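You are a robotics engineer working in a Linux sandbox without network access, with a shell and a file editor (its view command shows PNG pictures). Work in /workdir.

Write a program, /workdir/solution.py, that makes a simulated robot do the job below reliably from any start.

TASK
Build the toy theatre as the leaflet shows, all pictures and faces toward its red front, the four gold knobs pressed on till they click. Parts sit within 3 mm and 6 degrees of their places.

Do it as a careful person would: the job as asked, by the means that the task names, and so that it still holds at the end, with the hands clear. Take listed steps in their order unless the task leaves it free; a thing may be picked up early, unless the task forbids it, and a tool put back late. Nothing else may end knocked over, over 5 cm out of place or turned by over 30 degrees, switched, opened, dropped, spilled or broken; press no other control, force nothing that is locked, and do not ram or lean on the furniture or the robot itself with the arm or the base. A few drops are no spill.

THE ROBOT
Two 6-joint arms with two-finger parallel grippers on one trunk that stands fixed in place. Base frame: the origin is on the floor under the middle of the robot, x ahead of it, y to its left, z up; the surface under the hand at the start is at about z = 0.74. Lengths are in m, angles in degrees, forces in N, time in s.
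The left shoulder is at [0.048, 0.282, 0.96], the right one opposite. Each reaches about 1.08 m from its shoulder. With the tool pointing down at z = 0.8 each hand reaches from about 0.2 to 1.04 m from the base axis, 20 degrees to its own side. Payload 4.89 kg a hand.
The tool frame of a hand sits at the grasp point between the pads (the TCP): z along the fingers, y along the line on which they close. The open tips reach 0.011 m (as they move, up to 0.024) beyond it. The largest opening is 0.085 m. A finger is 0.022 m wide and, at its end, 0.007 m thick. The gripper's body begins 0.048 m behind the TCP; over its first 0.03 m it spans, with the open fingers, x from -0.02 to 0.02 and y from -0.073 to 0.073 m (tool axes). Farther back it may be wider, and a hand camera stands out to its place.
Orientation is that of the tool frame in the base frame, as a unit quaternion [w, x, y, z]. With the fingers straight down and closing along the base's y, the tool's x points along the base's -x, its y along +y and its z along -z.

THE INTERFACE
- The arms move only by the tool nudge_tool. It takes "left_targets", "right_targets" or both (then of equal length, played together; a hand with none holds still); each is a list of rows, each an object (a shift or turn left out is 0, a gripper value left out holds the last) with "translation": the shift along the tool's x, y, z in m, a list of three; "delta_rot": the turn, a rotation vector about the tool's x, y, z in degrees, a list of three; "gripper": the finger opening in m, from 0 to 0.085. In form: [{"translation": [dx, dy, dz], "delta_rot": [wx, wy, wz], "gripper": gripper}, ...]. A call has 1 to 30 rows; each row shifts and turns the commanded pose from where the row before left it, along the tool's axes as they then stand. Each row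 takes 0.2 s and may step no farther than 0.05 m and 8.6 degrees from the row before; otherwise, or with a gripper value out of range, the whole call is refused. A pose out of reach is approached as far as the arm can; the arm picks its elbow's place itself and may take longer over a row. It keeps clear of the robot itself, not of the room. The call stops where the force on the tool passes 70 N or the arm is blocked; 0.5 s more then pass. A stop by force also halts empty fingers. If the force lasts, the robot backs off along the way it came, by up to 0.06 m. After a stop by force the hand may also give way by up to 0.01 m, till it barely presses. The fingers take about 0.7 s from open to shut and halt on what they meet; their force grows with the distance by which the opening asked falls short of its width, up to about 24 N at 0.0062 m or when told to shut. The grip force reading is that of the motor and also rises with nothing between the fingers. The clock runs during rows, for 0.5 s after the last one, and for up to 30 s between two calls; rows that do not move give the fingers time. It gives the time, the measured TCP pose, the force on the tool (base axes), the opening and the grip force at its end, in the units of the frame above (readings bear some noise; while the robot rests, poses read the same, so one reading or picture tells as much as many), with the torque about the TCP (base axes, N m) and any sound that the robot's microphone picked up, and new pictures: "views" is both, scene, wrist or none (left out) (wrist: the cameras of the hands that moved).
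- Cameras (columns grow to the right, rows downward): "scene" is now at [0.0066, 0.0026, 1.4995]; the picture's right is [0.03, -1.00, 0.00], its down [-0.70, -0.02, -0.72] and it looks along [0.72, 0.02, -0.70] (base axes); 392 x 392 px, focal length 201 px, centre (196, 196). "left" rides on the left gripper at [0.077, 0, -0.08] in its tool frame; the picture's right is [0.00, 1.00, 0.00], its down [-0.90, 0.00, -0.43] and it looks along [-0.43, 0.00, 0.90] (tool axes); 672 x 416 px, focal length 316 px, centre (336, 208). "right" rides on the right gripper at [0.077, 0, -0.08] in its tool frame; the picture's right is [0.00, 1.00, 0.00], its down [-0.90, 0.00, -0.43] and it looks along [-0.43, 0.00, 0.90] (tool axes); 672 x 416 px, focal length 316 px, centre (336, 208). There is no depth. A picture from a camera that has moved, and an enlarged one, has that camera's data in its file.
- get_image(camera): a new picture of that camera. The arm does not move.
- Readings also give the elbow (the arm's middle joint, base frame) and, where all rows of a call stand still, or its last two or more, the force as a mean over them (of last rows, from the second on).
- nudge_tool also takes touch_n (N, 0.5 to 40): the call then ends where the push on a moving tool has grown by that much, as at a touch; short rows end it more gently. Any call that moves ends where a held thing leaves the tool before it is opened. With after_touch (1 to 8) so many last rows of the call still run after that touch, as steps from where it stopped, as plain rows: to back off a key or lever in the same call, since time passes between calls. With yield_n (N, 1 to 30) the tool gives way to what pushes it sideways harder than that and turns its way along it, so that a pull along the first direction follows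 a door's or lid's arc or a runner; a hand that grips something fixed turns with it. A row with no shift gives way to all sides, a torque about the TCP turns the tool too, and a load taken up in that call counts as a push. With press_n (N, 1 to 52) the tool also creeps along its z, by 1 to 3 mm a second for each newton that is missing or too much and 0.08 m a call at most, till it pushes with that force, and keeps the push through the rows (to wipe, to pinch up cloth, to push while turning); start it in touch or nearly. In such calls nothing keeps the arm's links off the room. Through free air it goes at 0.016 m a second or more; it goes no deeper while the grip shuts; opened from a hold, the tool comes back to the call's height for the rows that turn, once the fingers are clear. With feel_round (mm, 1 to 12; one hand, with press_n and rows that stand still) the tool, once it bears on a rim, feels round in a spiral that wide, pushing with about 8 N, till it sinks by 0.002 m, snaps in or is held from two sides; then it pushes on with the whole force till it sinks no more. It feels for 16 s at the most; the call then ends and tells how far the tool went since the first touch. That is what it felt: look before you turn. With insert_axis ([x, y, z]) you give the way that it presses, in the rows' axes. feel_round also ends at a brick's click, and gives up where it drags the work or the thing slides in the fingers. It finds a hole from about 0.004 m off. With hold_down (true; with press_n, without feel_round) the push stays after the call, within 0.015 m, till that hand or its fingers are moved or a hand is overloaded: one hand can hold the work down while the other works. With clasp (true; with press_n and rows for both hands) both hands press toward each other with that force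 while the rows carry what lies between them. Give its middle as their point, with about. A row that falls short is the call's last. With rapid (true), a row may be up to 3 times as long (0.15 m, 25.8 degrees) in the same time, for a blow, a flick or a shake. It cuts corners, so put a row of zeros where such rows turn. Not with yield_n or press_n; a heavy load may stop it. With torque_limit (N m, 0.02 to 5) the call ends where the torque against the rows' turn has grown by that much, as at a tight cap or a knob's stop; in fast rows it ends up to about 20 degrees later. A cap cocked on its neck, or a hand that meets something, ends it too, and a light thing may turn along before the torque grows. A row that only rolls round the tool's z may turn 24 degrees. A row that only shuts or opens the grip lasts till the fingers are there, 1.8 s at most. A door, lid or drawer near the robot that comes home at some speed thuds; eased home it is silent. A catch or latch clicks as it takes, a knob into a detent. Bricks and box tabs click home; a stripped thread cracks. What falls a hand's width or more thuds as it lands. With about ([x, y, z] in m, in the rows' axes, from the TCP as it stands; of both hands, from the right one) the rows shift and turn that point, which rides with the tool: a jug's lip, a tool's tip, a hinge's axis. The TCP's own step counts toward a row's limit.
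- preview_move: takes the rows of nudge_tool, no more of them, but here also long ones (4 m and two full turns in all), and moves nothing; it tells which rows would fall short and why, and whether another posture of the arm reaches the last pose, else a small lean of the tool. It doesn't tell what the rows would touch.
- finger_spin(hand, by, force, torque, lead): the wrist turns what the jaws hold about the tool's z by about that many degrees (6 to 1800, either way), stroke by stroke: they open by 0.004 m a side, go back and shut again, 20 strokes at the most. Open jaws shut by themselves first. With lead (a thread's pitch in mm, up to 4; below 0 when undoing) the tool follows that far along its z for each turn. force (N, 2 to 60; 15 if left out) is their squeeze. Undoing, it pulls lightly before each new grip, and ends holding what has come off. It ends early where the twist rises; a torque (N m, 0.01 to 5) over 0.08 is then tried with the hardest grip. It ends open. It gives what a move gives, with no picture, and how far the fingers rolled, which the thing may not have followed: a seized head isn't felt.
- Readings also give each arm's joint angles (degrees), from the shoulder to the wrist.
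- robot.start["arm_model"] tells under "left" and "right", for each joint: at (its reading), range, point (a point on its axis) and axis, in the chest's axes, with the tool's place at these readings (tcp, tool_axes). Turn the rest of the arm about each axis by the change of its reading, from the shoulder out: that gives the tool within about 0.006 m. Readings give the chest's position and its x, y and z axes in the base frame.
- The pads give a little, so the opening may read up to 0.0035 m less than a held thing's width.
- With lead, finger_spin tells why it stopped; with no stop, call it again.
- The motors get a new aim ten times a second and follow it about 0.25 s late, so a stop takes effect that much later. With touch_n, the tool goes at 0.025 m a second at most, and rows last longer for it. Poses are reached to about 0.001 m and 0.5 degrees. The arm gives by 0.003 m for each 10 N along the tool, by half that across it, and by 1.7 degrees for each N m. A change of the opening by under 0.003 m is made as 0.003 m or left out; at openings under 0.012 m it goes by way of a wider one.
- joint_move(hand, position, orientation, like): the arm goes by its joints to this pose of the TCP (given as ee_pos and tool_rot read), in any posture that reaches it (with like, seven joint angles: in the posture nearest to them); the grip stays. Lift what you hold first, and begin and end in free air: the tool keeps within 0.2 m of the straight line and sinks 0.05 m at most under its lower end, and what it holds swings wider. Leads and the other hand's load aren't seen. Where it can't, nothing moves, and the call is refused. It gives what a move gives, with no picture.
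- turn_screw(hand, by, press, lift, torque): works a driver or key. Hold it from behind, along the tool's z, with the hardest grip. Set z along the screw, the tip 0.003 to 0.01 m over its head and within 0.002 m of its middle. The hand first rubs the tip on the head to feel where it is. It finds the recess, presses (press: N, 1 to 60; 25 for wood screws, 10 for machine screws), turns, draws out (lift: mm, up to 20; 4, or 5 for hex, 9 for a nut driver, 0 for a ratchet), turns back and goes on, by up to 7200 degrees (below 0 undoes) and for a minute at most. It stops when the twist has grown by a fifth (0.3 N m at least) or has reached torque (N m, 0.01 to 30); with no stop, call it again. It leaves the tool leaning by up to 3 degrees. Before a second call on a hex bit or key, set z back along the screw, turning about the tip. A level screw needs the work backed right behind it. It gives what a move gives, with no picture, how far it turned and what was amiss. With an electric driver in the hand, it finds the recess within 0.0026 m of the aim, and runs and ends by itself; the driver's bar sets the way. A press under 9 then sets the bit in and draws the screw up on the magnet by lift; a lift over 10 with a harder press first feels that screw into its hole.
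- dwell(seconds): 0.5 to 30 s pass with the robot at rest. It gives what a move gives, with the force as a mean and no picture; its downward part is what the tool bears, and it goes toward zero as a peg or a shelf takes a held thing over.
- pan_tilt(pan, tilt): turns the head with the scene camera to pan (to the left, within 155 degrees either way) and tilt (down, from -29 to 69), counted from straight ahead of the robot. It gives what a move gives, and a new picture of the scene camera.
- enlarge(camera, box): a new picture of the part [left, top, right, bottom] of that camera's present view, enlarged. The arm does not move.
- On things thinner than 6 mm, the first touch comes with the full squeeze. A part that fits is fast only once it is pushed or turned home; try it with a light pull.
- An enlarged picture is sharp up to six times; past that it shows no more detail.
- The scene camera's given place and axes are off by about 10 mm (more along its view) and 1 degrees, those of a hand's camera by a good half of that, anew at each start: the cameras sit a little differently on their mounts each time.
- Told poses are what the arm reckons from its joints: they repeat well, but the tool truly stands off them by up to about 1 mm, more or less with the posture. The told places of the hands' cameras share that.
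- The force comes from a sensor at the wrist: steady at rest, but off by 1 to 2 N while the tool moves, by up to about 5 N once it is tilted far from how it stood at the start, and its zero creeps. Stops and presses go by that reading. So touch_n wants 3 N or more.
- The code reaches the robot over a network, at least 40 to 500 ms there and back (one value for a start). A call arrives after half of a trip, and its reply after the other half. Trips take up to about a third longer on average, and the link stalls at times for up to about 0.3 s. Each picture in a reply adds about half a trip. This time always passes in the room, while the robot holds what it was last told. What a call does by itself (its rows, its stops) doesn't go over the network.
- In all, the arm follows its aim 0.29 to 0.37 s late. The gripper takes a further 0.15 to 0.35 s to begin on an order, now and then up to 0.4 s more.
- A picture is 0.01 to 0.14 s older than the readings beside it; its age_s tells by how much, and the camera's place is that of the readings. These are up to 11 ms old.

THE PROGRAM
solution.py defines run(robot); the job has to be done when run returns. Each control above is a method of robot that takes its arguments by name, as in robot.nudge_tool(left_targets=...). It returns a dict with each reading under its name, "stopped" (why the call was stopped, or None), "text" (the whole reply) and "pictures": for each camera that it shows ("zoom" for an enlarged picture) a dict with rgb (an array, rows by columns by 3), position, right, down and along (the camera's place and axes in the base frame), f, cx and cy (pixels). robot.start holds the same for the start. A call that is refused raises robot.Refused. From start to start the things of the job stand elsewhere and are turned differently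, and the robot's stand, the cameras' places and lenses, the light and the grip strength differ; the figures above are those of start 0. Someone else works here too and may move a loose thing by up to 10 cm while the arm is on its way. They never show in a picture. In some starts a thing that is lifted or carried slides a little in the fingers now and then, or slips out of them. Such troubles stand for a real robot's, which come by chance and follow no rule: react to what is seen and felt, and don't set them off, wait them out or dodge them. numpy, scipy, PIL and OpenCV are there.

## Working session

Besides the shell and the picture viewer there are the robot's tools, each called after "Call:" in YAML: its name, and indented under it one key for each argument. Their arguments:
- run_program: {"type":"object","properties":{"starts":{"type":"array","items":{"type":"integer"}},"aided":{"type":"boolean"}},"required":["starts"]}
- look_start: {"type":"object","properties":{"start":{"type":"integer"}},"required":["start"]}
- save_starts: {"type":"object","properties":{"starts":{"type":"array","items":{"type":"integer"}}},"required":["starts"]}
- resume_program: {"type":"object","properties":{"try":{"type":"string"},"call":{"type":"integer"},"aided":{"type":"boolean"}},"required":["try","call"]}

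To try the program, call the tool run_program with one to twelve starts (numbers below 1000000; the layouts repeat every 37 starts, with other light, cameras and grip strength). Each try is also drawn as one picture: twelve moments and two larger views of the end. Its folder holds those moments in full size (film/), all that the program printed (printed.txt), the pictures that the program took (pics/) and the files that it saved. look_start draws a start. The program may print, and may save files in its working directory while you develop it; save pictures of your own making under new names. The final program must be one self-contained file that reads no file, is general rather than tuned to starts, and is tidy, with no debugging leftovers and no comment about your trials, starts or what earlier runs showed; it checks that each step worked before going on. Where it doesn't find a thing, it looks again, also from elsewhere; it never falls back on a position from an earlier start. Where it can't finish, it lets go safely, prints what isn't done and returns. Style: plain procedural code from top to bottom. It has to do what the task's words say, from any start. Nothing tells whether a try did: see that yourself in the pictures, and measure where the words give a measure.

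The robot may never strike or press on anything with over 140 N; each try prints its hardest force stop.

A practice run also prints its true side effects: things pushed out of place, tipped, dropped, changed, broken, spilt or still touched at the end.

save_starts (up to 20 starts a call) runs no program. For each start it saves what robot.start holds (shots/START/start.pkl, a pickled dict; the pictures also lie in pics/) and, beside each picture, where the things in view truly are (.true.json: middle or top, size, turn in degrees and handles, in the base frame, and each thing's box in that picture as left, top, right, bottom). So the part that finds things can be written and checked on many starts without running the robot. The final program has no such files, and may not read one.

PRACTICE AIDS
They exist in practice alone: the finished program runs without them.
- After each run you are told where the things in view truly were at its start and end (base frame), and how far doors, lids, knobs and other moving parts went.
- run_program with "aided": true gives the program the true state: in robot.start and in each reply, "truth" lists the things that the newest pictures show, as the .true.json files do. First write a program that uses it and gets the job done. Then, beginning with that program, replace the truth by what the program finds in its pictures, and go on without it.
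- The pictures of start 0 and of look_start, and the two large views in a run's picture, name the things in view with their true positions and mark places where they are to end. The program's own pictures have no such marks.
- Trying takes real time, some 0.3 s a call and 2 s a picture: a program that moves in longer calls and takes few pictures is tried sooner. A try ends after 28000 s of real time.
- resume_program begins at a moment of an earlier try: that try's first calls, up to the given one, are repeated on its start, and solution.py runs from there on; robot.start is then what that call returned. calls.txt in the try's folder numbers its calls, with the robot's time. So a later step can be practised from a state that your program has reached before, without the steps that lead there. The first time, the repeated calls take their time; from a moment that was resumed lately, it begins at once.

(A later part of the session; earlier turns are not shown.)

View /workdir/runs/014_start13/film.png

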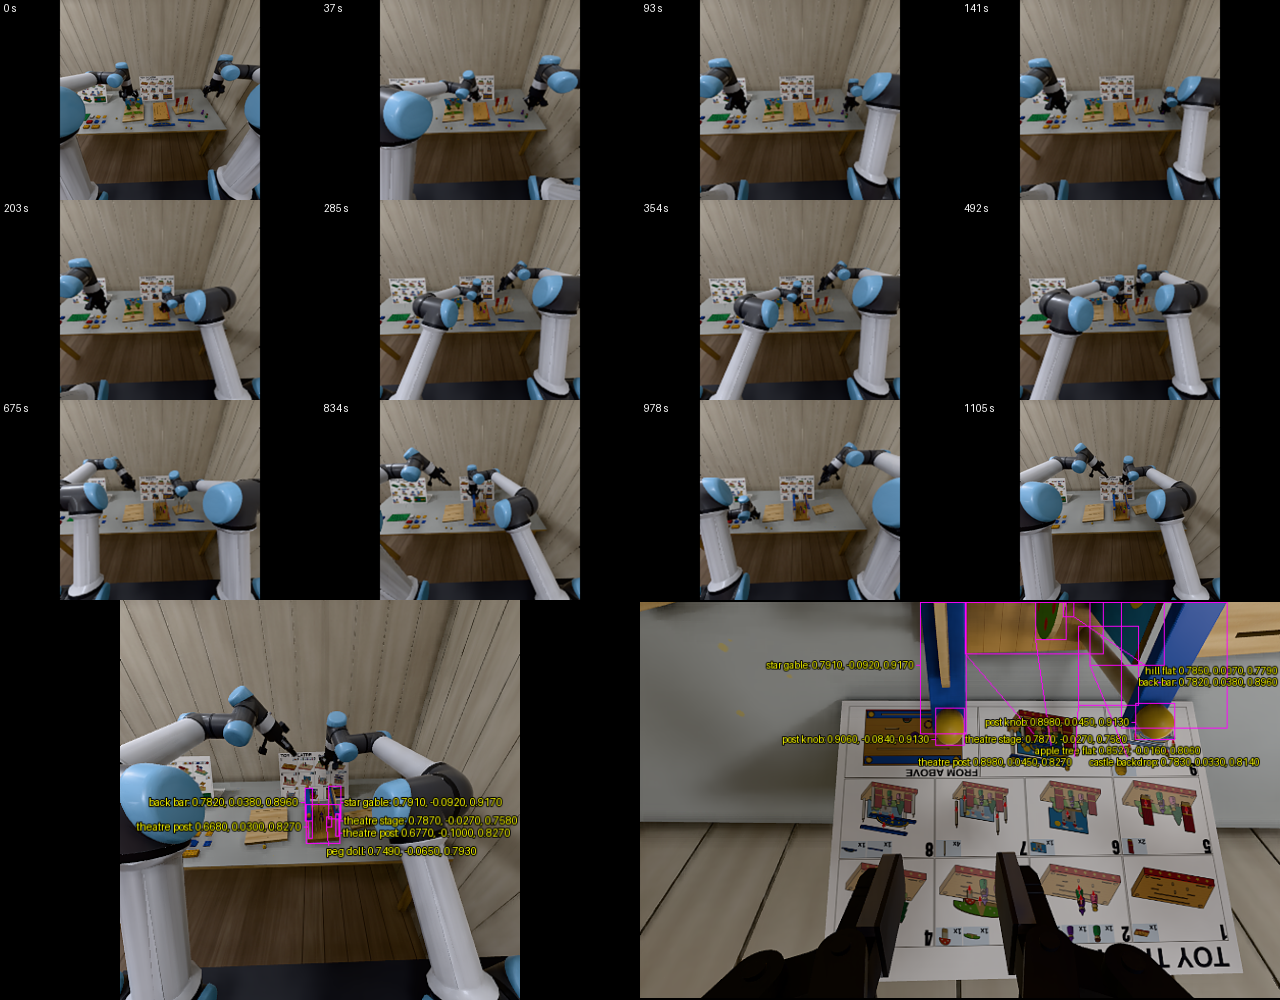

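```bash
cd /workdir; ls; wc -l src/*.py; cat build.py; cat src/a_shapes.py
```

```text
build.py
dev
pics
runs
shots
solution.py
src
start0
  212 src/a_shapes.py
  276 src/b_arm.py
  370 src/c_vision.py
  113 src/d_survey.py
  121 src/e_plan.py
  210 src/f_skills.py
   14 src/y_main.py
   70 src/z_debug.py
 1386 total
"""build.py [final | RUN CALL] [--extra file]"""
import sys,glob,pickle,zlib,base64
a=sys.argv[1:]; extra=''
if '--extra' in a: i=a.index('--extra'); extra=open(a[i+1]).read(); a=a[:i]
parts=[open(f).read().strip('\n') for f in sorted(glob.glob('/workdir/src/[a-y]_*.py'))]
s='\n\n\n'.join(parts)+'\n'
if a!=['final']:
    R=''
    if a:
        S=pickle.load(open(glob.glob(f'/workdir/runs/{a[0]}*/s{int(a[1]):04d}.pkl')[0],'rb')); S['calls']=int(a[1]); R=base64.b64encode(zlib.compress(pickle.dumps(S))).decode()
    s+=f'\n\nRESUME={R!r}\n'+open('/workdir/src/z_debug.py').read()+'\n'+extra
compile(s,'solution.py','exec'); open('/workdir/solution.py','w').write(s); print(len(s.splitlines()),'lines')
"""Builds the toy theatre of the leaflet with two arms and their hand cameras.

Every thing on the table is a set of convex solids with a pose. The same solids are used to find
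the thing in pictures, to keep the hands clear of it and to check where it came to sit.
Shapes are given in mm, everything else is in m and degrees. A thing's x runs to the right as seen
from its front, its y to the back, its z up from its foot.
"""
import itertools
import math

import cv2
import numpy as np
from scipy.optimize import least_squares
from scipy.spatial import ConvexHull
from scipy.spatial.transform import Rotation

TABLE = 0.740
GREY, WOOD, RED, PINK, PURPLE, BLUE, GREEN, DARK = range(8)

things = {}
hands = {"left": {"side": 1}, "right": {"side": -1}}
link = {}
chance = np.random.default_rng(1)


# ---------------------------------------------------------------- poses

def shift(x=0.0, y=0.0, z=0.0):
    pose = np.eye(4)
    pose[:3, 3] = x, y, z
    return pose


def turn(x=0.0, y=0.0, z=0.0):
    pose = np.eye(4)
    pose[:3, :3] = cv2.Rodrigues(np.radians([x, y, z], dtype=float))[0]
    return pose


def mm(x=0.0, y=0.0, z=0.0):
    return shift(x / 1000, y / 1000, z / 1000)


def inverse(pose):
    return np.linalg.inv(pose)


def carry(pose, points):
    return points @ pose[:3, :3].T + pose[:3, 3]


def rotation_of(pose):
    return Rotation.from_matrix(pose[:3, :3]).as_rotvec(degrees=True)


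def heading(pose):
    return math.degrees(math.atan2(pose[1, 0], pose[0, 0]))


def tilt(pose):
    return math.degrees(math.acos(min(1.0, max(-1.0, pose[2, 2]))))


def wrap(degrees):
    return (degrees + 180) % 360 - 180


def length(vectors):
    return np.linalg.norm(vectors, axis=-1)


DOWN = turn(y=180)


# ---------------------------------------------------------------- shapes

def solid(corners, colour, front=None):
    """A convex solid: corners, face planes, face colours, and edges with their two faces."""
    corners = np.array(corners, float) / 1000
    hull = ConvexHull(corners)
    planes, face = np.unique(hull.equations.round(6) + 0.0, axis=0, return_inverse=True)
    face = face.ravel()
    edges = [(*np.delete(hull.simplices[i], k), face[i], face[j])
             for i, around in enumerate(hull.neighbors) for k, j in enumerate(around) if face[i] < face[j]]
    colours = np.where(planes[:, 1] < -0.99, colour if front is None else front, colour)
    middle = (corners.min(0) + corners.max(0)) / 2
    return {"corners": corners, "planes": planes, "colours": colours, "edges": np.array(edges),
            "triangles": corners[hull.simplices], "middle": middle, "radius": length(corners - middle).max()}


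def box(x, y, z, colour, front=None):
    return solid(list(itertools.product(x, y, z)), colour, front)


def lathe(profile, colour, x=0, y=0, sides=24):
    angles = np.arange(sides) * 2 * np.pi / sides
    return solid([(x + r * np.cos(a), y + r * np.sin(a), z) for r, z in profile for a in angles], colour)


def flat(outline, front):
    return solid([(side * x, y, z) for x, z in outline for side in (-1, 1) for y in (-2, 2)], WOOD, front)


def arc(wide, high, z, first=0, last=90, steps=7):
    angles = np.radians(np.linspace(first, last, steps))
    return list(zip(wide * np.cos(angles), z + high * np.sin(angles)))


def tab(half, top, front=WOOD):
    return flat([(half - 1.5, 0), (half, 1.5), (half, top)], front)


def doll(colour, *headwear):
    return [lathe([(11, 0), (12, 1), (12, 14), (9.3, 29), (6, 33)], colour),
            lathe(arc(9.3, 9.3, 41, -65, 75, 6), WOOD, sides=16), *headwear]


def bar():
    return [box((-127, 127), (-11, 11), (0, 10), BLUE),
            *[lathe([(3.5, -0.05), (3.5, 10.05)], DARK, x, sides=12) for x in (-115, 115)]]


def printed(across, up, colour):
    """A patch on the leaflet's sloping face."""
    return solid([(x, u * 150 / 304.5, u * 265 / 304.5 + z) for x in across for u in up for z in (0, 0.2)], colour)


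def shape(solids, spacing=0.004):
    """A thing's solids, the most telling one first, with a cloud of points over their surface."""
    cloud = []
    for a, b, c in np.concatenate([s["triangles"] for s in solids]):
        steps = int(max(length(b - a), length(c - a), length(c - b)) / spacing * 1.5) + 1
        u, v = np.array([(i, j) for i in range(steps + 1) for j in range(steps + 1 - i)]).T / steps
        cloud.append(a + u[:, None] * (b - a) + v[:, None] * (c - a))
    corners = np.concatenate([s["corners"] for s in solids])
    cloud = np.concatenate([corners, *cloud])
    cloud = cloud[np.unique((cloud / spacing).round(), axis=0, return_index=True)[1]]
    middle = (corners.min(0) + corners.max(0)) / 2
    return {"solids": solids, "cloud": cloud, "corners": corners, "middle": middle,
            "radius": length(corners - middle).max()}


STAGE_TOP, RACK_TOP, SOCKET, PEG = 26, 17, 14, 10
SLOTS = {"backdrop": (0, 64, 75), "hill": (0, 34, 60), "fir": (-66, 7, 13), "apple tree": (66, 7, 13),
         "toadstool": (58, -24, 9), "left curtain": (-83, -62, 17), "right curtain": (83, -62, 17)}
PEGS = {"green doll": (18, -52), "wizard": (-4, -2), "queen": (-40, -35)}
HOLES = {"back left": (-115, 65), "back right": (115, 65), "front left": (-115, -65), "front right": (115, -65)}
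IN_RACK = {"left rack": {"toadstool": (0, -105), "hill": (0, -40), "fir": (-50, 30), "apple tree": (50, 30),
                         "backdrop": (0, 105)},
           "right rack": {"curtain 1": (-50, 40), "curtain 2": (50, 40), "post 1": (-75, -40),
                          "post 2": (-25, -40), "post 3": (25, -40), "post 4": (75, -40)}}
INLAY = (STAGE_TOP, STAGE_TOP + 0.05)

SHAPES = {
    "stage": shape([box((-130, 130), (-73, 80), (0, STAGE_TOP), WOOD),
                    box((-130, 130), (-80, -73), (0, STAGE_TOP), RED),
                    *[box((x - half - 0.2, x + half + 0.2), (y - 2, y + 2), INLAY, DARK)
                      for x, y, half in SLOTS.values()],
                    *[lathe([(6.8, z) for z in INLAY], DARK, x, y, 20) for x, y in HOLES.values()],
                    *[lathe([(2.6, STAGE_TOP), (2.6, STAGE_TOP + PEG)], WOOD, x, y, 12)
                      for x, y in PEGS.values()]]),
    "left rack": shape([box((-105, 105), (-125, 125), (0, RACK_TOP), WOOD)]),
    "right rack": shape([box((-105, 105), (-62.5, 62.5), (0, RACK_TOP), WOOD)]),
    "leaflet": shape([printed((66, 181), (20, 70), WOOD), printed((66, 181), (9, 20), BLUE),
                      printed((66, 181), (70, 81), BLUE),
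                      solid([(x, y, z) for x in (-210, 210) for y, z in ((0, 0), (150, 265), (195, 0))], GREY)], 0.01),
    "other work": shape([box((-1600, -1120), (0, 400), (0, 30), GREY), box((-1600, -1230), (400, 650), (0, 270), GREY)], 0.03),
    "green doll": shape(doll(GREEN, lathe(arc(9.8, 9.8, 42.5, 10, 80, 4), WOOD, sides=16))),
    "wizard": shape(doll(PURPLE, lathe([(10.5, 45.5), (10.5, 47)], PURPLE),
                         lathe([(7.5, 47), (0.5, 64)], PURPLE, sides=16))),
    "queen": shape(doll(PINK, lathe([(7.5, 47), (8.5, 55)], WOOD, sides=16))),
    "toadstool": shape([flat(arc(19, 20, 35), RED), tab(9, 35)]),
    "hill": shape([flat([(95, 14), *arc(95, 28, 26, steps=9)], GREEN), tab(60, 14)]),
    "fir": shape([flat([(22, 54), (12, 81)], GREEN), flat([(28, 26), (18, 54)], GREEN),
                  flat([(16, 81), (0, 110)], GREEN), tab(13, 26)]),
    "apple tree": shape([flat(arc(28, 34, 74, -90, 90, 13), GREEN), tab(13, 45)]),
    "curtain": shape([flat([(20, 14), (20, 132)], RED), tab(17, 14)]),
    "backdrop": shape([flat([(95, 14), (95, 124)], BLUE), tab(75, 14)]),
    "post": shape([lathe([(6, 0), (7, 1), (7, 145)], GREY), lathe([(3, 145), (3, 161.5), (2, 163)], WOOD, sides=16)]),
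    "back bar": shape(bar()),
    "gable": shape([*bar(), flat(arc(88, 42, 10, steps=9), BLUE)]),
    "knob": shape([lathe([(9, 0), *arc(9, 7, 13, 0, 80, 5)], WOOD)]),
}


def kind_of(name):
    return name.rstrip("1234 ")


def shape_of(name):
    return SHAPES[kind_of(name)]


def pose_of(name):
    return things[name]["pose"]


def middle_of(name):
    return carry(pose_of(name), shape_of(name)["middle"])


def riders(name):
    """The thing and all that sits in or on it."""
    return [name, *[rider for other in things if things[other].get("on") == name for rider in riders(other)]]


def relocate(name, pose):
    change = pose @ inverse(pose_of(name))
    for rider in riders(name):
        things[rider]["pose"] = change @ pose_of(rider)
```

```bash
cd /workdir; cat src/b_arm.py
```

```text
# ---------------------------------------------------------------- the arms and what they may touch

TRAVEL_GAP = 0.012
TRAVEL_FLOOR = TABLE + 0.08
gripper_shapes = {}


def fingertip(opening):
    """How far the tips reach beyond the TCP, from the finger's linkage."""
    return (math.sqrt(57.5 ** 2 - (opening * 500 - 5.5) ** 2) - 33) / 1000


def gripper(opening):
    width = round(opening * 1000)
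    if width not in gripper_shapes:
        y, tip, shut = width / 2, fingertip(width / 1000) * 1000, 1 - width / 85
        solids = [box((-20, 20), (-42, 42), (-104, -48), DARK), lathe([(39, -242), (39, -100)], DARK, sides=12),
                  box((-56, -36), (-18, 18), (-122, -83), DARK), box((36, 108), (-25, 25), (-128, -72), DARK)]
        knuckle = [(y + 1, tip - 39), (y + 13, tip - 41), (y + 31, tip - 47), (68 - 6 * shut, 24 * shut - 88),
                   (40, -100), (8, -78)]
        for side, x in itertools.product((-1, 1), [(-1, 1)]):
            solids += [solid([(i * a, side * b, tip - c) for i in x for a, c in ((8, 0), (11, 3), (11, 38))
                              for b in (y, y + 7.5)], DARK),
                       box((-8, 8), (side * (y + 7), side * (y + 13)), (tip - 42, tip - 6), DARK),
                       solid([(i * 14, side * b, c) for i in x for b, c in knuckle], DARK),
                       solid([(i * 19.5, side * (b + j), c) for i in x for j in (-6, 6)
                              for b, c in ((y + 7.7, tip - 39), (13, -80))], DARK)]
        corners = np.concatenate([s["corners"] for s in solids])
        gripper_shapes[width] = {"solids": solids, "corners": corners, "middle": np.array([0, 0, -0.1]), "radius": 0.17}
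    return gripper_shapes[width]


def shoulder(hand):
    return np.array([0.06, 0.42 * hands[hand]["side"], 0.96])


def posture(hand, tool):
    """Reach to spare (below 0: not reached), the tool's roll counted through, and balls round the links."""
    side, axis = hands[hand]["side"], tool[:3, 2]
    wrist = tool[:3, 3] - 0.242 * axis - shoulder(hand)
    out = math.hypot(wrist[0], wrist[1])
    if out < 0.2:
        return out - 0.21, 0.0, None
    swing = math.atan2(wrist[1], wrist[0]) + side * math.asin(0.134 / out)
    ahead, left = np.array([math.cos(swing), math.sin(swing), 0]), np.array([-math.sin(swing), math.cos(swing), 0])
    pitch = math.atan2(-axis @ ahead, -axis[2])
    last = ahead * math.cos(pitch) - np.array([0, 0, math.sin(pitch)])
    bend = wrist - 0.1 * last
    u, v = bend @ ahead, bend[2]
    span = math.hypot(u, v)
    roll = math.degrees(math.atan2(tool[:3, 1] @ -last, tool[:3, 0] @ -last))
    if not 0.25 < span < 0.817 or abs(axis @ left) > 0.94 or abs(roll) > 170 or math.degrees(pitch) > 60:
        return min(0.817 - span, -0.001), 0.0, None
    raised = math.atan2(v, u) + math.acos((span ** 2 + 0.425 ** 2 - 0.392 ** 2) / (2 * span * 0.425))
    elbow = 0.425 * (ahead * math.cos(raised) + np.array([0, 0, math.sin(raised)]))
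    forearm = u * ahead + np.array([0, 0, v])
    balls = [(wrist, 0.06), (bend, 0.06), (forearm, 0.06), ((bend + forearm) / 2, 0.05), (elbow, 0.06)]
    balls += [(elbow + k * (forearm - elbow), 0.045) for k in (0.2, 0.4, 0.6, 0.8)]
    balls += [(wrist + k * axis, 0.045) for k in (0.06, 0.12)]
    return 0.817 - span, math.degrees(swing) + roll, np.array([(*(c + shoulder(hand)), r) for c, r in balls])


def reaches(hand, tool, spare=0.006):
    return posture(hand, tool)[0] >= spare


def drawn_in(hand, tool, most=0.2):
    """The same pose, drawn toward the shoulder as far as it takes to reach it."""
    way = shoulder(hand) - tool[:3, 3]
    for distance in np.arange(0, most, 0.01):
        nearer = shift(*way[:2] / length(way[:2]) * distance) @ tool
        if reaches(hand, nearer, 0.012):
            return nearer
    return tool


def other(hand):
    return "left" if hand == "right" else "right"


def obstacles(hand, without=(), idle=None):
    """Points on all things, and balls round the other arm, as it stands or with its tool at idle."""
    idle = hands[other(hand)]["tool"] if idle is None else idle
    points = [carry(pose_of(name), shape_of(name)["cloud"]) for name in things
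              if name not in without and name != hands[hand].get("load")]
    balls = posture(other(hand), idle)[2]
    grip = [(*carry(idle, np.array(c) / 1000), r) for c, r in
            (((0, 0, -10), 0.05), ((0, 0, -70), 0.075), ((75, 0, -100), 0.045))]
    return {"points": np.concatenate([np.zeros((0, 3)), *points]),
            "arm": np.array(grip) if balls is None else np.concatenate([balls, grip])}


def gap(form, pose, points):
    """How far the nearest of the points is from a shape, counted up to 0.03 m."""
    points = points[length(points - carry(pose, form["middle"])) < form["radius"] + 0.03]
    points = carry(inverse(pose), points)
    least = 0.03
    for piece in form["solids"]:
        near = points[(np.abs(points - piece["middle"]) < np.ptp(piece["corners"], axis=0) / 2 + least).all(1)]
        if len(near):
            least = min(least, (near @ piece["planes"][:, :3].T + piece["planes"][:, 3]).max(1).min())
    return least


def clearance(hand, tool, opening, around, load=None, floor=TABLE):
    """The least gap of arm, gripper and load (its shape and pose in the tool) to anything."""
    balls = posture(hand, tool)[2]
    if balls is None:
        return -1.0
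    bodies = [(gripper(opening), tool)] + ([(load[0], tool @ load[1])] if load else [])
    corners = np.concatenate([carry(pose, form["corners"]) for form, pose in bodies])
    gaps = [corners[:, 2].min() - floor, (balls[:, 2] - balls[:, 3]).min() - TABLE - 0.01]
    for wall in link["walls"]:
        gaps += [(corners @ wall[:3]).min() + wall[3], (balls[:, :3] @ wall[:3] - balls[:, 3]).min() + wall[3]]
    own = np.concatenate([balls, [(*carry(tool, np.array([0.02, 0, -0.06])), 0.1)]])
    gaps.append((length(own[:, None, :3] - around["arm"][:, :3]) - own[:, 3:] - around["arm"][:, 3]).min() - 0.02)
    high = around["points"][around["points"][:, 2] > (balls[:, 2] - balls[:, 3]).min() - 0.04]
    if len(high):
        gaps.append((length(high[:, None] - balls[:, :3]) - balls[:, 3]).min() - 0.01)
    if load:
        gaps.append(gap(*bodies[1], around["arm"][:, :3]) if min(gaps) > 0 else -1.0)
    if min(gaps) > 0:
        gaps += [gap(form, pose, around["points"]) for form, pose in bodies]
    return min(gaps)


def load_of(hand):
    name = hands[hand].get("load")
    return (shape_of(name), hands[hand]["hold"]) if name else None


def lowest(tool, opening, load=None):
    low = carry(tool, gripper(opening)["corners"])[:, 2].min()
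    return min(low, carry(tool @ load[1], load[0]["corners"])[:, 2].min()) if load else low


# ---------------------------------------------------------------- moving

def note(reply):
    """Takes over the readings of a reply; what a hand holds goes with it."""
    for hand, state in hands.items():
        w, x, y, z = reply[hand + "_tool_rot"]
        state["tool"] = shift(*reply[hand + "_ee_pos"])
        state["tool"][:3, :3] = Rotation.from_quat([x, y, z, w]).as_matrix()
        state["opening"] = min(max(reply[hand + "_gripper_width"], 0.0), 0.085)
        state["force"] = np.array(reply[hand + "_contact_force"])
        if state.get("load"):
            relocate(state["load"], state["tool"] @ state["hold"])
    return reply


def send(hand, rows, **options):
    """Runs rows on one hand and tells why they were stopped, if they were."""
    for first in range(0, len(rows), 30):
        reply = note(link["robot"].nudge_tool(**{hand + "_targets": rows[first:first + 30]}, **options))
        link["heard"] = link.get("heard", "") + "".join(line for line in reply["text"].splitlines() if "heard" in line)
        if reply["stopped"]:
            return reply["stopped"]
    return None


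def rows_along(poses):
    steps = [inverse(a) @ b for a, b in zip(poses, poses[1:])]
    return [{"translation": step[:3, 3].tolist(), "delta_rot": rotation_of(step).tolist()} for step in steps]


def coordinates(hand, tool):
    """Place, lean and roll: moving straight in these never turns the wrist through its stop."""
    axis = tool[:3, 2]
    lean = np.array([axis[1], -axis[0]])
    lean *= math.degrees(math.acos(min(1.0, -axis[2]))) / max(length(lean), 1e-9)
    roll, counted = heading(inverse(turn(*lean)) @ tool @ DOWN), posture(hand, tool)[1]
    return np.array([*tool[:3, 3], *lean, counted + wrap(roll - counted)])


def tool_at(c):
    return shift(*c[:3]) @ turn(*c[3:5]) @ turn(z=c[5]) @ DOWN


def between(a, b, step, degrees):
    count = int(max(length(b[:3] - a[:3]) / step, (length(b[3:5] - a[3:5]) + abs(b[5] - a[5])) / degrees)) + 1
    return [tool_at(a + (b - a) * k / count) for k in range(1, count + 1)]


def glide(hand, *stops, step=0.04, **options):
    """Moves straight from stop to stop, resting briefly at each corner."""
    here, rows = hands[hand]["tool"], []
    for stop in stops:
        rows += [{}] * (2 if rows else 0)
        rows += rows_along([here, *between(coordinates(hand, here), coordinates(hand, stop), step, 8)])
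        here = stop
    return send(hand, rows, **options)


def route(hand, goal, attempts=120):
    """Stops that lead to the goal clear of everything, or None."""
    start, opening, load, around = hands[hand]["tool"], hands[hand]["opening"], load_of(hand), obstacles(hand)
    rooms = [clearance(hand, pose, opening, around, load) for pose in (start, goal)]
    if not reaches(hand, goal, 0.003) or rooms[1] < 0.001:
        return None
    room = min(TRAVEL_GAP, *rooms) - 0.002
    floor = min(TRAVEL_FLOOR, *[lowest(pose, opening, load) for pose in (start, goal)]) - 0.002

    def free(pose):
        afar = min(length(pose[:2, 3] - end[:2, 3]) for end in (start, goal)) > 0.05
        return (lowest(pose, opening, load) > (TRAVEL_FLOOR - 0.002 if afar else floor)
                and clearance(hand, pose, opening, around, load) > (TRAVEL_GAP - 0.002 if afar else room))

    for attempt in range(attempts):
        top = max(start[2, 3], goal[2, 3]) + 0.025 * ((attempt - 1) % 8)
        stops = [shift(*chance.normal(0, 0.06 * (attempt > 8), 2), top - end[2, 3]) @ end for end in (start, goal)]
        stops = [*([drawn_in(hand, stop) for stop in stops] if attempt else []), goal]
        stops = [b for a, b in zip([start, *stops], stops) if b is goal or np.abs(a - b).max() > 0.002]
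        ends = [coordinates(hand, pose) for pose in (start, *stops)]
        if all(reaches(hand, stop, 0.003) for stop in stops) and all(
                free(pose) for a, b in zip(ends, ends[1:]) for pose in between(a, b, 0.015, 7)):
            return stops
    return None


def parking(hand):
    return shift(0.45, 0.33 * hands[hand]["side"], 1.10) @ DOWN


def parked(hand):
    return length(hands[hand]["tool"][:3, 3] - parking(hand)[:3, 3]) < 0.01


def park(hand):
    if not parked(hand):
        travel(hand, parking(hand), make_way=False)


def travel(hand, goal, make_way=True):
    """Goes to the goal on a free way; the other hand makes way if it has to."""
    make_way = make_way and not parked(other(hand))
    stops = route(hand, goal, 9 if make_way else 120)
    if stops is None and make_way:
        park(other(hand))
        stops = route(hand, goal)
    if stops is None:
        raise RuntimeError(f"no free way for the {hand} hand")
    stopped = glide(hand, *stops)
    if stopped or length(hands[hand]["tool"][:3, 3] - goal[:3, 3]) > 0.006:
        raise RuntimeError(stopped or f"the {hand} hand fell short")


def slide(hand, way, step=0.002, **options):
    """Shifts the tool in the base's axes, by whole millimetres as the arm does."""
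    count = math.ceil(length(np.array(way)) / step - 0.01)
    steps = np.diff(np.outer(np.arange(count + 1) / max(count, 1), way).round(3), axis=0)
    return send(hand, [{"translation": (s @ hands[hand]["tool"][:3, :3]).tolist()} for s in steps], **options)


def settle(hand, tool, point=np.zeros(3)):
    """A short move that brings a point (in the tool's axes) as near to its place as the arm can."""
    change = inverse(hands[hand]["tool"]) @ tool
    if length(rotation_of(change)) > 0.4:
        glide(hand, tool, step=0.008)
    for _ in range(2):
        miss = carry(tool, point) - carry(hands[hand]["tool"], point)
        slide(hand, miss.round(3) * (np.abs(miss) > 0.00055), 0.008)


def fingers(hand, opening):
    if opening == 0 or abs(opening - hands[hand]["opening"]) > 0.002:
        send(hand, [{"gripper": opening}])


def view_from(target, distance, bearing, slant):
    """The tool pose whose camera sees the target, clear of the fingers, along that bearing and slant."""
    tool = turn(z=bearing) @ turn(y=17 - slant) @ DOWN
    sight = tool[:3, :3] @ np.array([-math.sin(math.radians(17)), 0, math.cos(math.radians(17))])
    return shift(*(target - distance * sight - tool[:3, :3] @ np.array([0.077, 0, -0.08]))) @ tool
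```

```bash
cd /workdir; cat src/c_vision.py
```

```text
# ---------------------------------------------------------------- pictures

HUES = np.repeat([RED, WOOD, GREEN, BLUE, PURPLE, PINK, RED], [8, 24, 58, 34, 26, 23, 7]).astype(np.uint8)
TONES = np.array([[0.20, 0.20, 0.20], [0.75, -0.75, 0.0], [0.43, 0.43, -0.86]], np.float32)
PROBES = np.array([0, -1.5, 1.5, -4, 4, -9, 9])
DIRECTIONS = 8


def project(view, points):
    local = (points - view["camera"][:3, 3]) @ view["camera"][:3, :3]
    return local[..., :2] / np.maximum(local[..., 2:], 0.01) * view["f"] + view["centre"]


def rays_through(view, pixels):
    rays = np.concatenate([(pixels - view["centre"]) / view["f"], np.ones((len(pixels), 1))], 1)
    return rays / length(rays)[:, None] @ view["camera"][:3, :3].T


def in_frame(view, pixels, border=0):
    return ((pixels >= border) & (pixels <= np.array(view["image"].shape[1::-1]) - 1 - border)).all(-1)


def lookup(field, pixels, *layer):
    rows, columns = field.shape[:2]
    return field[(np.clip(pixels[..., 1] + 0.5, 0, rows - 1).astype(int),
                  np.clip(pixels[..., 0] + 0.5, 0, columns - 1).astype(int), *layer)]


def framing(hand, tool, target, size):
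    """The view that a hand's camera would have, enlarged to that size (m) round the target; it has no picture."""
    state = hands[hand]
    view = {**state["view"], "camera": tool @ state["mount"] @ state["true"],
            "grippers": [(gripper(s["opening"]), tool if s is state else s["tool"]) for s in hands.values()]}
    whole = np.array(view["image"].shape[1::-1])
    share = np.clip(size * view["f"] / length(target - view["camera"][:3, 3]) / whole[1], 1 / 6, 1)
    corner = np.clip(project(view, target) - whole * share / 2, 0, whole * (1 - share))
    return {**view, "f": view["f"] / share, "centre": (view["centre"] - corner) / share,
            "box": [*corner.astype(int).tolist(), *(corner + whole * share).astype(int).tolist()]}


def photo(hand, target=None, size=0.0):
    """A picture of a hand's camera; with a target, enlarged round it."""
    if target is None:
        return view_of(hand, link["robot"].get_image(camera=hand)["pictures"][hand])
    frame = framing(hand, hands[hand]["tool"], target, size)["box"]
    return view_of(hand, link["robot"].enlarge(camera=hand, box=frame)["pictures"]["zoom"])


def view_of(hand, picture):
    told = shift(*picture["position"])
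    told[:3, :3] = Rotation.from_matrix(np.array([picture[k] for k in ("right", "down", "along")]).T).as_matrix()
    return {"hand": hand, "told": told, "camera": told @ hands[hand]["true"], "f": picture["f"],
            "centre": np.array([picture["cx"], picture["cy"]]) - 0.5, "image": np.array(picture["rgb"]),
            "grippers": [(gripper(state["opening"]), state["tool"]) for state in hands.values()]}


def develop(view):
    """Adds colour labels, tones, and the strength of edges by direction to a picture."""
    if "labels" not in view:
        image = cv2.GaussianBlur(view["image"].astype(np.float32), (0, 0), 0.8) * hands[view["hand"]]["white"]
        hue, saturation, value = cv2.split(cv2.cvtColor(image, cv2.COLOR_RGB2HSV))
        view["labels"] = HUES[(hue / 2).astype(int) % 180]
        view["labels"][saturation < 0.27] = GREY
        view["labels"][value < 30] = DARK
        for form, pose in view["grippers"]:
            for corners in (carry(pose, piece["corners"]) for piece in form["solids"]):
                if carry(inverse(view["camera"]), corners)[:, 2].min() > 0.02:
                    cv2.fillConvexPoly(view["labels"], cv2.convexHull(project(view, corners).astype(np.int32)), DARK)
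        view["tones"], view["light"] = image @ TONES.T, cv2.blur(value, (9, 9)) + 25
        dx, dy = (cv2.Sobel(view["tones"], -1, i, 1 - i) / view["light"][..., None] / 8 for i in (1, 0))
        xx, xy, yy = (dx * dx).sum(2), (dx * dy).sum(2), (dy * dy).sum(2)
        layers = []
        for angle in np.arange(DIRECTIONS) * np.pi / DIRECTIONS:
            across = math.cos(2 * angle) * (xx - yy) + math.sin(2 * angle) * 2 * xy - 0.4 * (xx + yy)
            layers.append(cv2.dilate(np.minimum(np.sqrt(np.maximum(across, 0)) / 0.025, 1), np.ones((2, 2))))
        view["edges"] = np.dstack([cv2.GaussianBlur(layer, (0, 0), 1.0) for layer in layers]).astype(np.float16)
    return view


def cast(eye, rays, bodies):
    """Distance, colour and normal of what each ray meets first, and which of the bodies it is (-1: none)."""
    depth = (eye[2] - TABLE) / np.maximum(-rays[:, 2], 1e-3)
    colour, owner = np.full(len(rays), GREY), np.full(len(rays), -1)
    normal = np.tile([0.0, 0.0, 1.0], (len(rays), 1))
    for index, (form, pose) in enumerate(bodies):
        start, ways = (eye - pose[:3, 3]) @ pose[:3, :3], rays @ pose[:3, :3] + 1e-12
        for piece in [form, *form["solids"]]:
            offset = piece["middle"] - start
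            near = np.flatnonzero(offset @ offset - (ways @ offset) ** 2 < piece["radius"] ** 2)
            if piece is form and not len(near):
                break
            if piece is not form and len(near):
                slope = ways[near] @ piece["planes"][:, :3].T
                reach = -(piece["planes"] @ [*start, 1]) / slope
                entry = np.where(slope < 0, reach, -np.inf)
                first, face = entry.max(1), entry.argmax(1)
                hit = (first > 0) & (first < np.minimum(np.where(slope > 0, reach, np.inf).min(1), depth[near]))
                near, face = near[hit], face[hit]
                depth[near], colour[near], owner[near] = first[hit], piece["colours"][face], index
                normal[near] = piece["planes"][face, :3] @ pose[:3, :3].T
    return depth, colour, normal, owner


def bodies_but(view, name):
    return [(shape_of(n), pose_of(n)) for n in things if n != name] + view["grippers"]


def template(view, name, pose, most=260):
    """Points on the thing's edges that this picture should show, and the colours beside them."""
    form, eye, lines = shape_of(name), view["camera"][:3, 3], []
    for piece in form["solids"]:
        facing = piece["planes"] @ [*carry(inverse(pose), eye), 1] > 0
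        a, b, f, g = piece["edges"].T
        crease = (piece["planes"][f, :3] * piece["planes"][g, :3]).sum(1) < 0.5
        lines.append(piece["corners"][np.stack([a, b], 1)[(facing[f] != facing[g]) | (facing[f] & crease)]])
    lines = np.concatenate(lines)
    spans = length(lines[:, 1] - lines[:, 0])
    pitch = 2.0 * length(carry(pose, form["middle"]) - eye) / view["f"]
    along = np.arange(pitch / 2, spans.sum(), pitch)
    line = np.searchsorted(np.cumsum(spans), along)
    way = (lines[line, 1] - lines[line, 0]) / spans[line, None]
    points = lines[line, 1] - way * (np.cumsum(spans)[line] - along)[:, None]
    pixels = project(view, carry(pose, points))
    across = (project(view, carry(pose, points + way * 1e-4)) - pixels)[:, ::-1] * [1, -1]
    across /= length(across)[:, None] + 1e-12
    keep = np.unique((pixels / 2.5).round(), axis=0, return_index=True)[1]
    keep = keep[in_frame(view, pixels[keep], 4)]
    total, keep = len(keep), chance.permutation(keep)[:2 * most]
    points, pixels, across = points[keep], pixels[keep], across[keep]
    probes = pixels[:, None] + across[:, None] * PROBES[:, None]
    bodies = [(form, pose), *bodies_but(view, name)]
    depth, colour, normal, owner = (part.reshape(len(keep), len(PROBES), *part.shape[1:]) for part in
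                                    cast(eye, rays_through(view, probes.reshape(-1, 2)), bodies))
    distance = length(carry(pose, points) - eye)[:, None]
    hidden = ((owner > 0) & (depth < distance - 0.004)) | (owner >= len(bodies) - len(view["grippers"]))
    step = (np.abs(depth[:, 1] - depth[:, 2]) > 0.008) | ((normal[:, 1] * normal[:, 2]).sum(1) < 0.7)
    weight = np.where(colour[:, 1] != colour[:, 2], 1.0, 0.4 * step)
    shown = np.flatnonzero((weight > 0) & (depth[:, 0] > distance[:, 0] - 0.0004) & ~hidden[:, :5].any(1))
    inner = np.where(owner[:, 1] == 0, colour[:, 1], colour[:, 2])[:, None]
    sign = np.where(owner == 0, (colour != DARK) * 1, -1 * (colour != inner)) * ~hidden * (PROBES != 0)
    size, shown = total * len(shown) / max(len(keep), 1), shown[:most]
    return {"view": view, "name": name, "points": points[shown], "across": across[shown], "weight": weight[shown],
            "colour": np.where(owner == 0, colour, inner)[shown], "sign": sign[shown], "size": size}


def likeness(sheets, poses):
    """For each pose, how well edges and colours agree with the pictures, from about 0 to 1."""
    total, sizes = np.zeros(len(poses)), 0.0
    for sheet in sheets:
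        if len(sheet["points"]) < 6:
            continue
        view, across, sign = develop(sheet["view"]), sheet["across"], sheet["sign"]
        pixels = project(view, sheet["points"] @ poses[:, :3, :3].transpose(0, 2, 1) + poses[:, None, :3, 3])
        direction = (np.arctan2(across[:, 1], across[:, 0]) * DIRECTIONS / np.pi).round().astype(int) % DIRECTIONS
        edges = lookup(view["edges"], pixels, direction) @ sheet["weight"] / sheet["weight"].sum()
        point, probe = (index[::3] for index in np.nonzero(sign))
        same = lookup(view["labels"], pixels[:, point] + across[point] * PROBES[probe, None]) == sheet["colour"][point, probe]
        sign = sign[point, probe]
        colours = same @ (sign / np.where(sign > 0, (sign > 0).sum(), (sign < 0).sum() + 10))
        total += math.sqrt(sheet["size"]) * (edges + colours) / 2
        sizes += math.sqrt(sheet["size"])
    return total / max(sizes, 5)


def twisted(twists):
    """Poses from shifts (mm) and rotation vectors (degrees)."""
    poses = np.tile(np.eye(4), (len(twists), 1, 1))
    poses[:, :3, :3] = Rotation.from_rotvec(twists[:, 3:], degrees=True).as_matrix()
    poses[:, :3, 3] = twists[:, :3] / 1000
    return poses


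def seek(name, views, pose, spread, pivot=np.eye(4)):
    """The likeliest pose near the given one and its likeness. The spread is about the pivot, in the thing's axes."""
    spread, centre = np.array(spread, float), np.zeros(6)
    width, sheets = spread, []
    for attempt, count in enumerate((900, 300, 200, 150, 150, 100, 100)):
        if attempt in (0, 3):
            sheets = [template(view, name, pose @ pivot @ twisted(centre[None])[0] @ inverse(pivot), 120) for view in views]
        twists = centre + width * chance.normal(size=(count, 6)) * (np.arange(count) > 0)[:, None]
        poses = pose @ pivot @ twisted(twists) @ inverse(pivot)
        scores = likeness(sheets, poses)
        order = np.argsort(0.004 * ((twists / (spread + 1e-9)) ** 2).sum(1) - scores)
        centre, width = twists[order[0]], 0.5 * twists[order[:12]].std(0) + 0.25 * width
    return poses[order[0]], scores[order[0]]


def matches(view, name, pose, reach):
    """Where the picture shows the thing's edges, looked for within so many pixels."""
    sheet = template(view, name, pose)
    if len(sheet["points"]) < 6:
        return None
    pixels, steps = project(view, carry(pose, sheet["points"])), np.arange(-reach - 1.5, reach + 1.6, 0.5)
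    along = sheet["across"][:, None, ::-1] * [1, -1]
    grid = (pixels[:, None] + sheet["across"][:, None] * steps[:, None])
    profile = sum(cv2.remap(develop(view)["tones"], (grid + k * along).astype(np.float32), None, cv2.INTER_LINEAR,
                            borderMode=cv2.BORDER_REPLICATE) for k in (-1.5, 0, 1.5)) / 3
    slope = length(profile[:, 4:] - profile[:, :-4]) / 2 / lookup(view["light"], pixels)[:, None]
    before, here, after, steps = slope[:, :-2], slope[:, 1:-1], slope[:, 2:], steps[3:-3]
    worth = np.minimum(here, 0.06) * ((here >= before) & (here >= after)) * np.exp(-(steps / reach) ** 2)
    best = np.arange(len(worth)), worth.argmax(1)
    offset = steps[best[1]] + 0.25 * ((after - before) / np.maximum(2 * here - before - after, 1e-9))[best].clip(-1, 1)
    weight = sheet["weight"] * np.clip(here[best] / 0.025 - 0.2, 0, 1) * (worth[best] > 0)
    return {**sheet, "pixels": pixels + sheet["across"] * offset[:, None], "weight": weight}


def unknown(spread, names=(), views=(), pivot=np.eye(4)):
    """A small move, shared by things (about the first one's pivot) or by cameras (each in its own axes)."""
    return {"spread": np.array(spread, float), "names": names, "views": views, "pivot": pivot, "moved": np.zeros(6)}


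def solve(found, unknowns, slack, rounds=4):
    """Moves things and cameras so that the edges fit; returns the standard errors of the unknowns."""
    spread = np.concatenate([u["spread"] for u in unknowns])
    scale = spread * np.tile([0.001] * 3 + [math.pi / 180] * 3, len(unknowns))
    for _ in range(rounds):
        normal = np.eye(len(spread))
        pull = -np.concatenate([u["moved"] for u in unknowns]) / (spread + 1e-12)
        for match in filter(None, found):
            view, points = match["view"], carry(pose_of(match["name"]), match["points"])
            miss = ((match["pixels"] - project(view, points)) * match["across"]).sum(1)
            slope = np.stack([((project(view, points + 1e-6 * e) - project(view, points)) * match["across"]).sum(1)
                              for e in np.eye(3)], 1) * 1e6
            rows = np.zeros((len(miss), len(unknowns), 6))
            for k, u in enumerate(unknowns):
                sign = (match["name"] in u["names"]) - any(view is v for v in u["views"])
                if sign:
                    frame = pose_of(u["names"][0]) @ u["pivot"] if sign > 0 else view["camera"]
                    local = slope @ frame[:3, :3]
                    rows[:, k] = sign * np.hstack([local, np.cross(carry(inverse(frame), points), local)])
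            rows = rows.reshape(len(miss), -1) * scale
            weight = match["weight"] / (1 + (miss / slack) ** 2) ** 2 * 0.25
            normal += rows.T * weight @ rows
            pull += rows.T @ (weight * miss)
        for u, step in zip(unknowns, (np.linalg.solve(normal, pull) * spread).reshape(-1, 6)):
            u["moved"] += step
            if u["names"]:
                frame = pose_of(u["names"][0]) @ u["pivot"]
                for name in u["names"]:
                    things[name]["pose"] = frame @ twisted(step[None])[0] @ inverse(frame) @ pose_of(name)
            for view in u["views"]:
                view["camera"] = view["camera"] @ twisted(step[None])[0]
    return (np.sqrt(np.diag(np.linalg.inv(normal))) * spread).reshape(-1, 6)


def adjust(views, names, unknowns, reaches=(6, 4, 3)):
    for reach in reaches:
        errors = solve([matches(view, name, pose_of(name), reach) for view in views for name in names],
                       unknowns, reach / 2)
    return errors


def seen(name, views):
    return likeness([template(view, name, pose_of(name)) for view in views], pose_of(name)[None])[0]


# ---------------------------------------------------------------- finding things on the table

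CELL = 0.003
PLAN = np.stack(np.meshgrid(np.arange(0.2, 1.25, CELL), np.arange(-0.7, 0.7, CELL), indexing="ij"), -1)


def plan_view(views, height, colour, without=None):
    """For each cell of the table at that height: the share of the pictures that show the colour there."""
    points = np.concatenate([PLAN, np.full((*PLAN.shape[:2], 1), height)], -1)
    votes, looks = np.zeros(PLAN.shape[:2], np.float32), np.full(PLAN.shape[:2], 0.05, np.float32)
    for view in views:
        pixels = project(view, points)
        label = lookup(develop(view)["labels"], pixels)
        weight = in_frame(view, pixels) * (label != DARK) * ((view["camera"][2, 3] - height) / length(points - view["camera"][:3, 3])) ** 2
        votes += weight * (label == colour)
        looks += weight
    return votes / looks


def candidates(name, views, rest, angles, count):
    """Poses at which the thing, resting so, fits the plan view best."""
    form, piece = shape_of(name), shape_of(name)["solids"][0]
    rest = shift(*-carry(rest, piece["middle"])[:2], TABLE - carry(rest, form["corners"])[:, 2].min()) @ rest
    steps = np.arange(-int(piece["radius"] / CELL) - 5, int(piece["radius"] / CELL) + 6) * CELL
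    rays = np.stack([*np.meshgrid(steps, steps, indexing="ij"), np.full((len(steps),) * 2, -10.0)], -1).reshape(-1, 3)
    _, colour, _, owner = cast(np.array([0, 0, TABLE + 10]), rays / length(rays)[:, None], [({**form, "solids": [piece]}, rest)])
    inside = (owner == 0).reshape(len(steps), -1).astype(np.float32)
    ring = cv2.dilate(inside, np.ones((9, 9))) - inside
    height = 0.3 * TABLE + 0.7 * carry(rest, piece["corners"])[:, 2].max()
    plan = plan_view(views, height, np.bincount(colour[owner == 0]).argmax())
    kernel, middle = inside / inside.sum() - 0.8 * ring / ring.sum(), (len(steps) - 1) / 2
    fits = np.stack([cv2.filter2D(plan, -1, cv2.warpAffine(
        kernel, cv2.getRotationMatrix2D((middle, middle), float(angle), 1), kernel.shape)) for angle in angles])
    best, poses = fits.max(0) * on_table(PLAN), []
    for known in set(things) - set(riders(name)):
        blot(best, carry(pose_of(known), shape_of(known)["corners"]), 0)
    for _ in range(count):
        cell = np.unravel_index(best.argmax(), best.shape)
        if best[cell] < 0.1:
            break
        poses.append(shift(*PLAN[cell]) @ turn(z=angles[fits[:, cell[0], cell[1]].argmax()]) @ rest)
        blot(best, carry(poses[-1], form["corners"]), 3)
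        best[length(PLAN - PLAN[cell]) < 0.015] = 0
    return poses


def blot(plan, corners, border):
    """Clears the cells of a plan on which a thing with these corners rests."""
    foot = corners[corners[:, 2] < TABLE + 0.0045, :2]
    if len(foot):
        outline = cv2.convexHull(((foot - PLAN[0, 0]) / CELL)[:, ::-1].round().astype(np.int32))
        cv2.fillConvexPoly(plan, outline, 0)
        cv2.polylines(plan, [outline], True, 0, 2 * border + 1)


def on_table(places, margin=0.0):
    across, deep = np.moveaxis((places - link["table"][:2, 3]) @ link["table"][:2, :2], -1, 0)
    return (across < -margin) & (across > margin - 1.12) & (deep > margin) & (deep < 0.7 - margin)


def find_table(views):
    """The table's front right corner, from the two longest straight edges in its plane."""
    def line_strength(frames, points):
        total, count = 0.0, 20.0
        for view in views:
            pixels = project(develop(view), points @ frames[:, :3, :3].transpose(0, 2, 1) + frames[:, None, :3, 3])
            run = np.gradient(pixels, axis=1)
            direction = (np.arctan2(run[..., 0], -run[..., 1]) * DIRECTIONS / np.pi).round().astype(int) % DIRECTIONS
            shown = in_frame(view, pixels, 3) & (lookup(view["labels"], pixels) != DARK)
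            total, count = total + (lookup(view["edges"], pixels, direction) * shown).sum(1), count + shown.sum(1)
        return total / count

    grey = plan_view(views, TABLE, GREY)[:, np.abs(PLAN[0, :, 1]) < 0.45].mean(1)
    front = PLAN[np.argmax(np.convolve(grey, [1] * 10 + [-1] * 10, "same")[:200]), 0, 0]
    frames = np.array([shift(front + x, 0, TABLE) @ turn(z=a - 90) for x in np.arange(-0.03, 0.03, 0.002) for a in range(-12, 13)])
    frame = frames[line_strength(frames, np.outer(np.linspace(-0.5, 0.5, 40), [1, 0, 0])).argmax()]
    frames = np.array([frame @ shift(x) for x in np.arange(0.4, 0.9, 0.002)])
    return frames[line_strength(frames, np.outer(np.linspace(0.02, 0.68, 40), [0, 1, 0])).argmax()]


def best_views(name, views, pose, count):
    sizes = [template(view, name, pose, 20)["size"] for view in views]
    return [views[k] for k in np.argsort(sizes)[::-1][:count] if sizes[k] > 8]


def spot(name, views, angles=(0,), flips=(0,), count=4, rest=np.eye(4), spread=(3, 3, 0, 0, 0, 1.5), among=5):
    """Where on the table the pictures show such a thing: poses with their likeness, the best first."""
    found, pivot = [], shift(*shape_of(name)["solids"][0]["middle"]) @ inverse(rest)
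    for pose in candidates(name, views, rest, angles, count):
        chosen = best_views(name, views, pose, among)
        found += [seek(name, chosen, pose @ pivot @ turn(z=flip) @ inverse(pivot), spread, pivot) for flip in flips]
    found.sort(key=lambda f: -f[1])
    return [f for k, f in enumerate(found) if all(length(f[0][:2, 3] - g[0][:2, 3]) > 0.012 for g in found[:k])]


def calibrate(views):
    """Works out how each camera really sits on its hand, from pictures of the stage."""
    for spread in ((9, 9, 5, 0.5, 0.5, 1.5), (3, 3, 2, 0.3, 0.3, 0.7)):
        stage, found = pose_of("stage"), []
        for view in views:
            if template(view, "stage", stage, 20)["size"] > 100:
                things["stage"]["pose"], score = seek("stage", [view], stage, spread)
                adjust([view], ["stage"], [unknown((6, 6, 6, 1.5, 1.5, 2), ["stage"])])
                if seen("stage", [view]) > 0.55:
                    found.append(matches(view, "stage", pose_of("stage"), 3))
        things["stage"]["pose"] = stage
        for view in views:
            view["camera"] = view["told"] @ hands[view["hand"]]["true"]
        mounts = [unknown((10, 10, 10, 1, 1, 1), views=[v for v in views if v["hand"] == hand]) for hand in hands]
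        for slack in (100, 5, 1.5):
            errors = solve(found, [unknown((30, 30, 0, 0, 0, 5), ["stage"]), *mounts], slack)
        for hand, mount in zip(hands, mounts):
            hands[hand]["true"] = inverse(mount["views"][0]["told"]) @ mount["views"][0]["camera"]
    return errors
```

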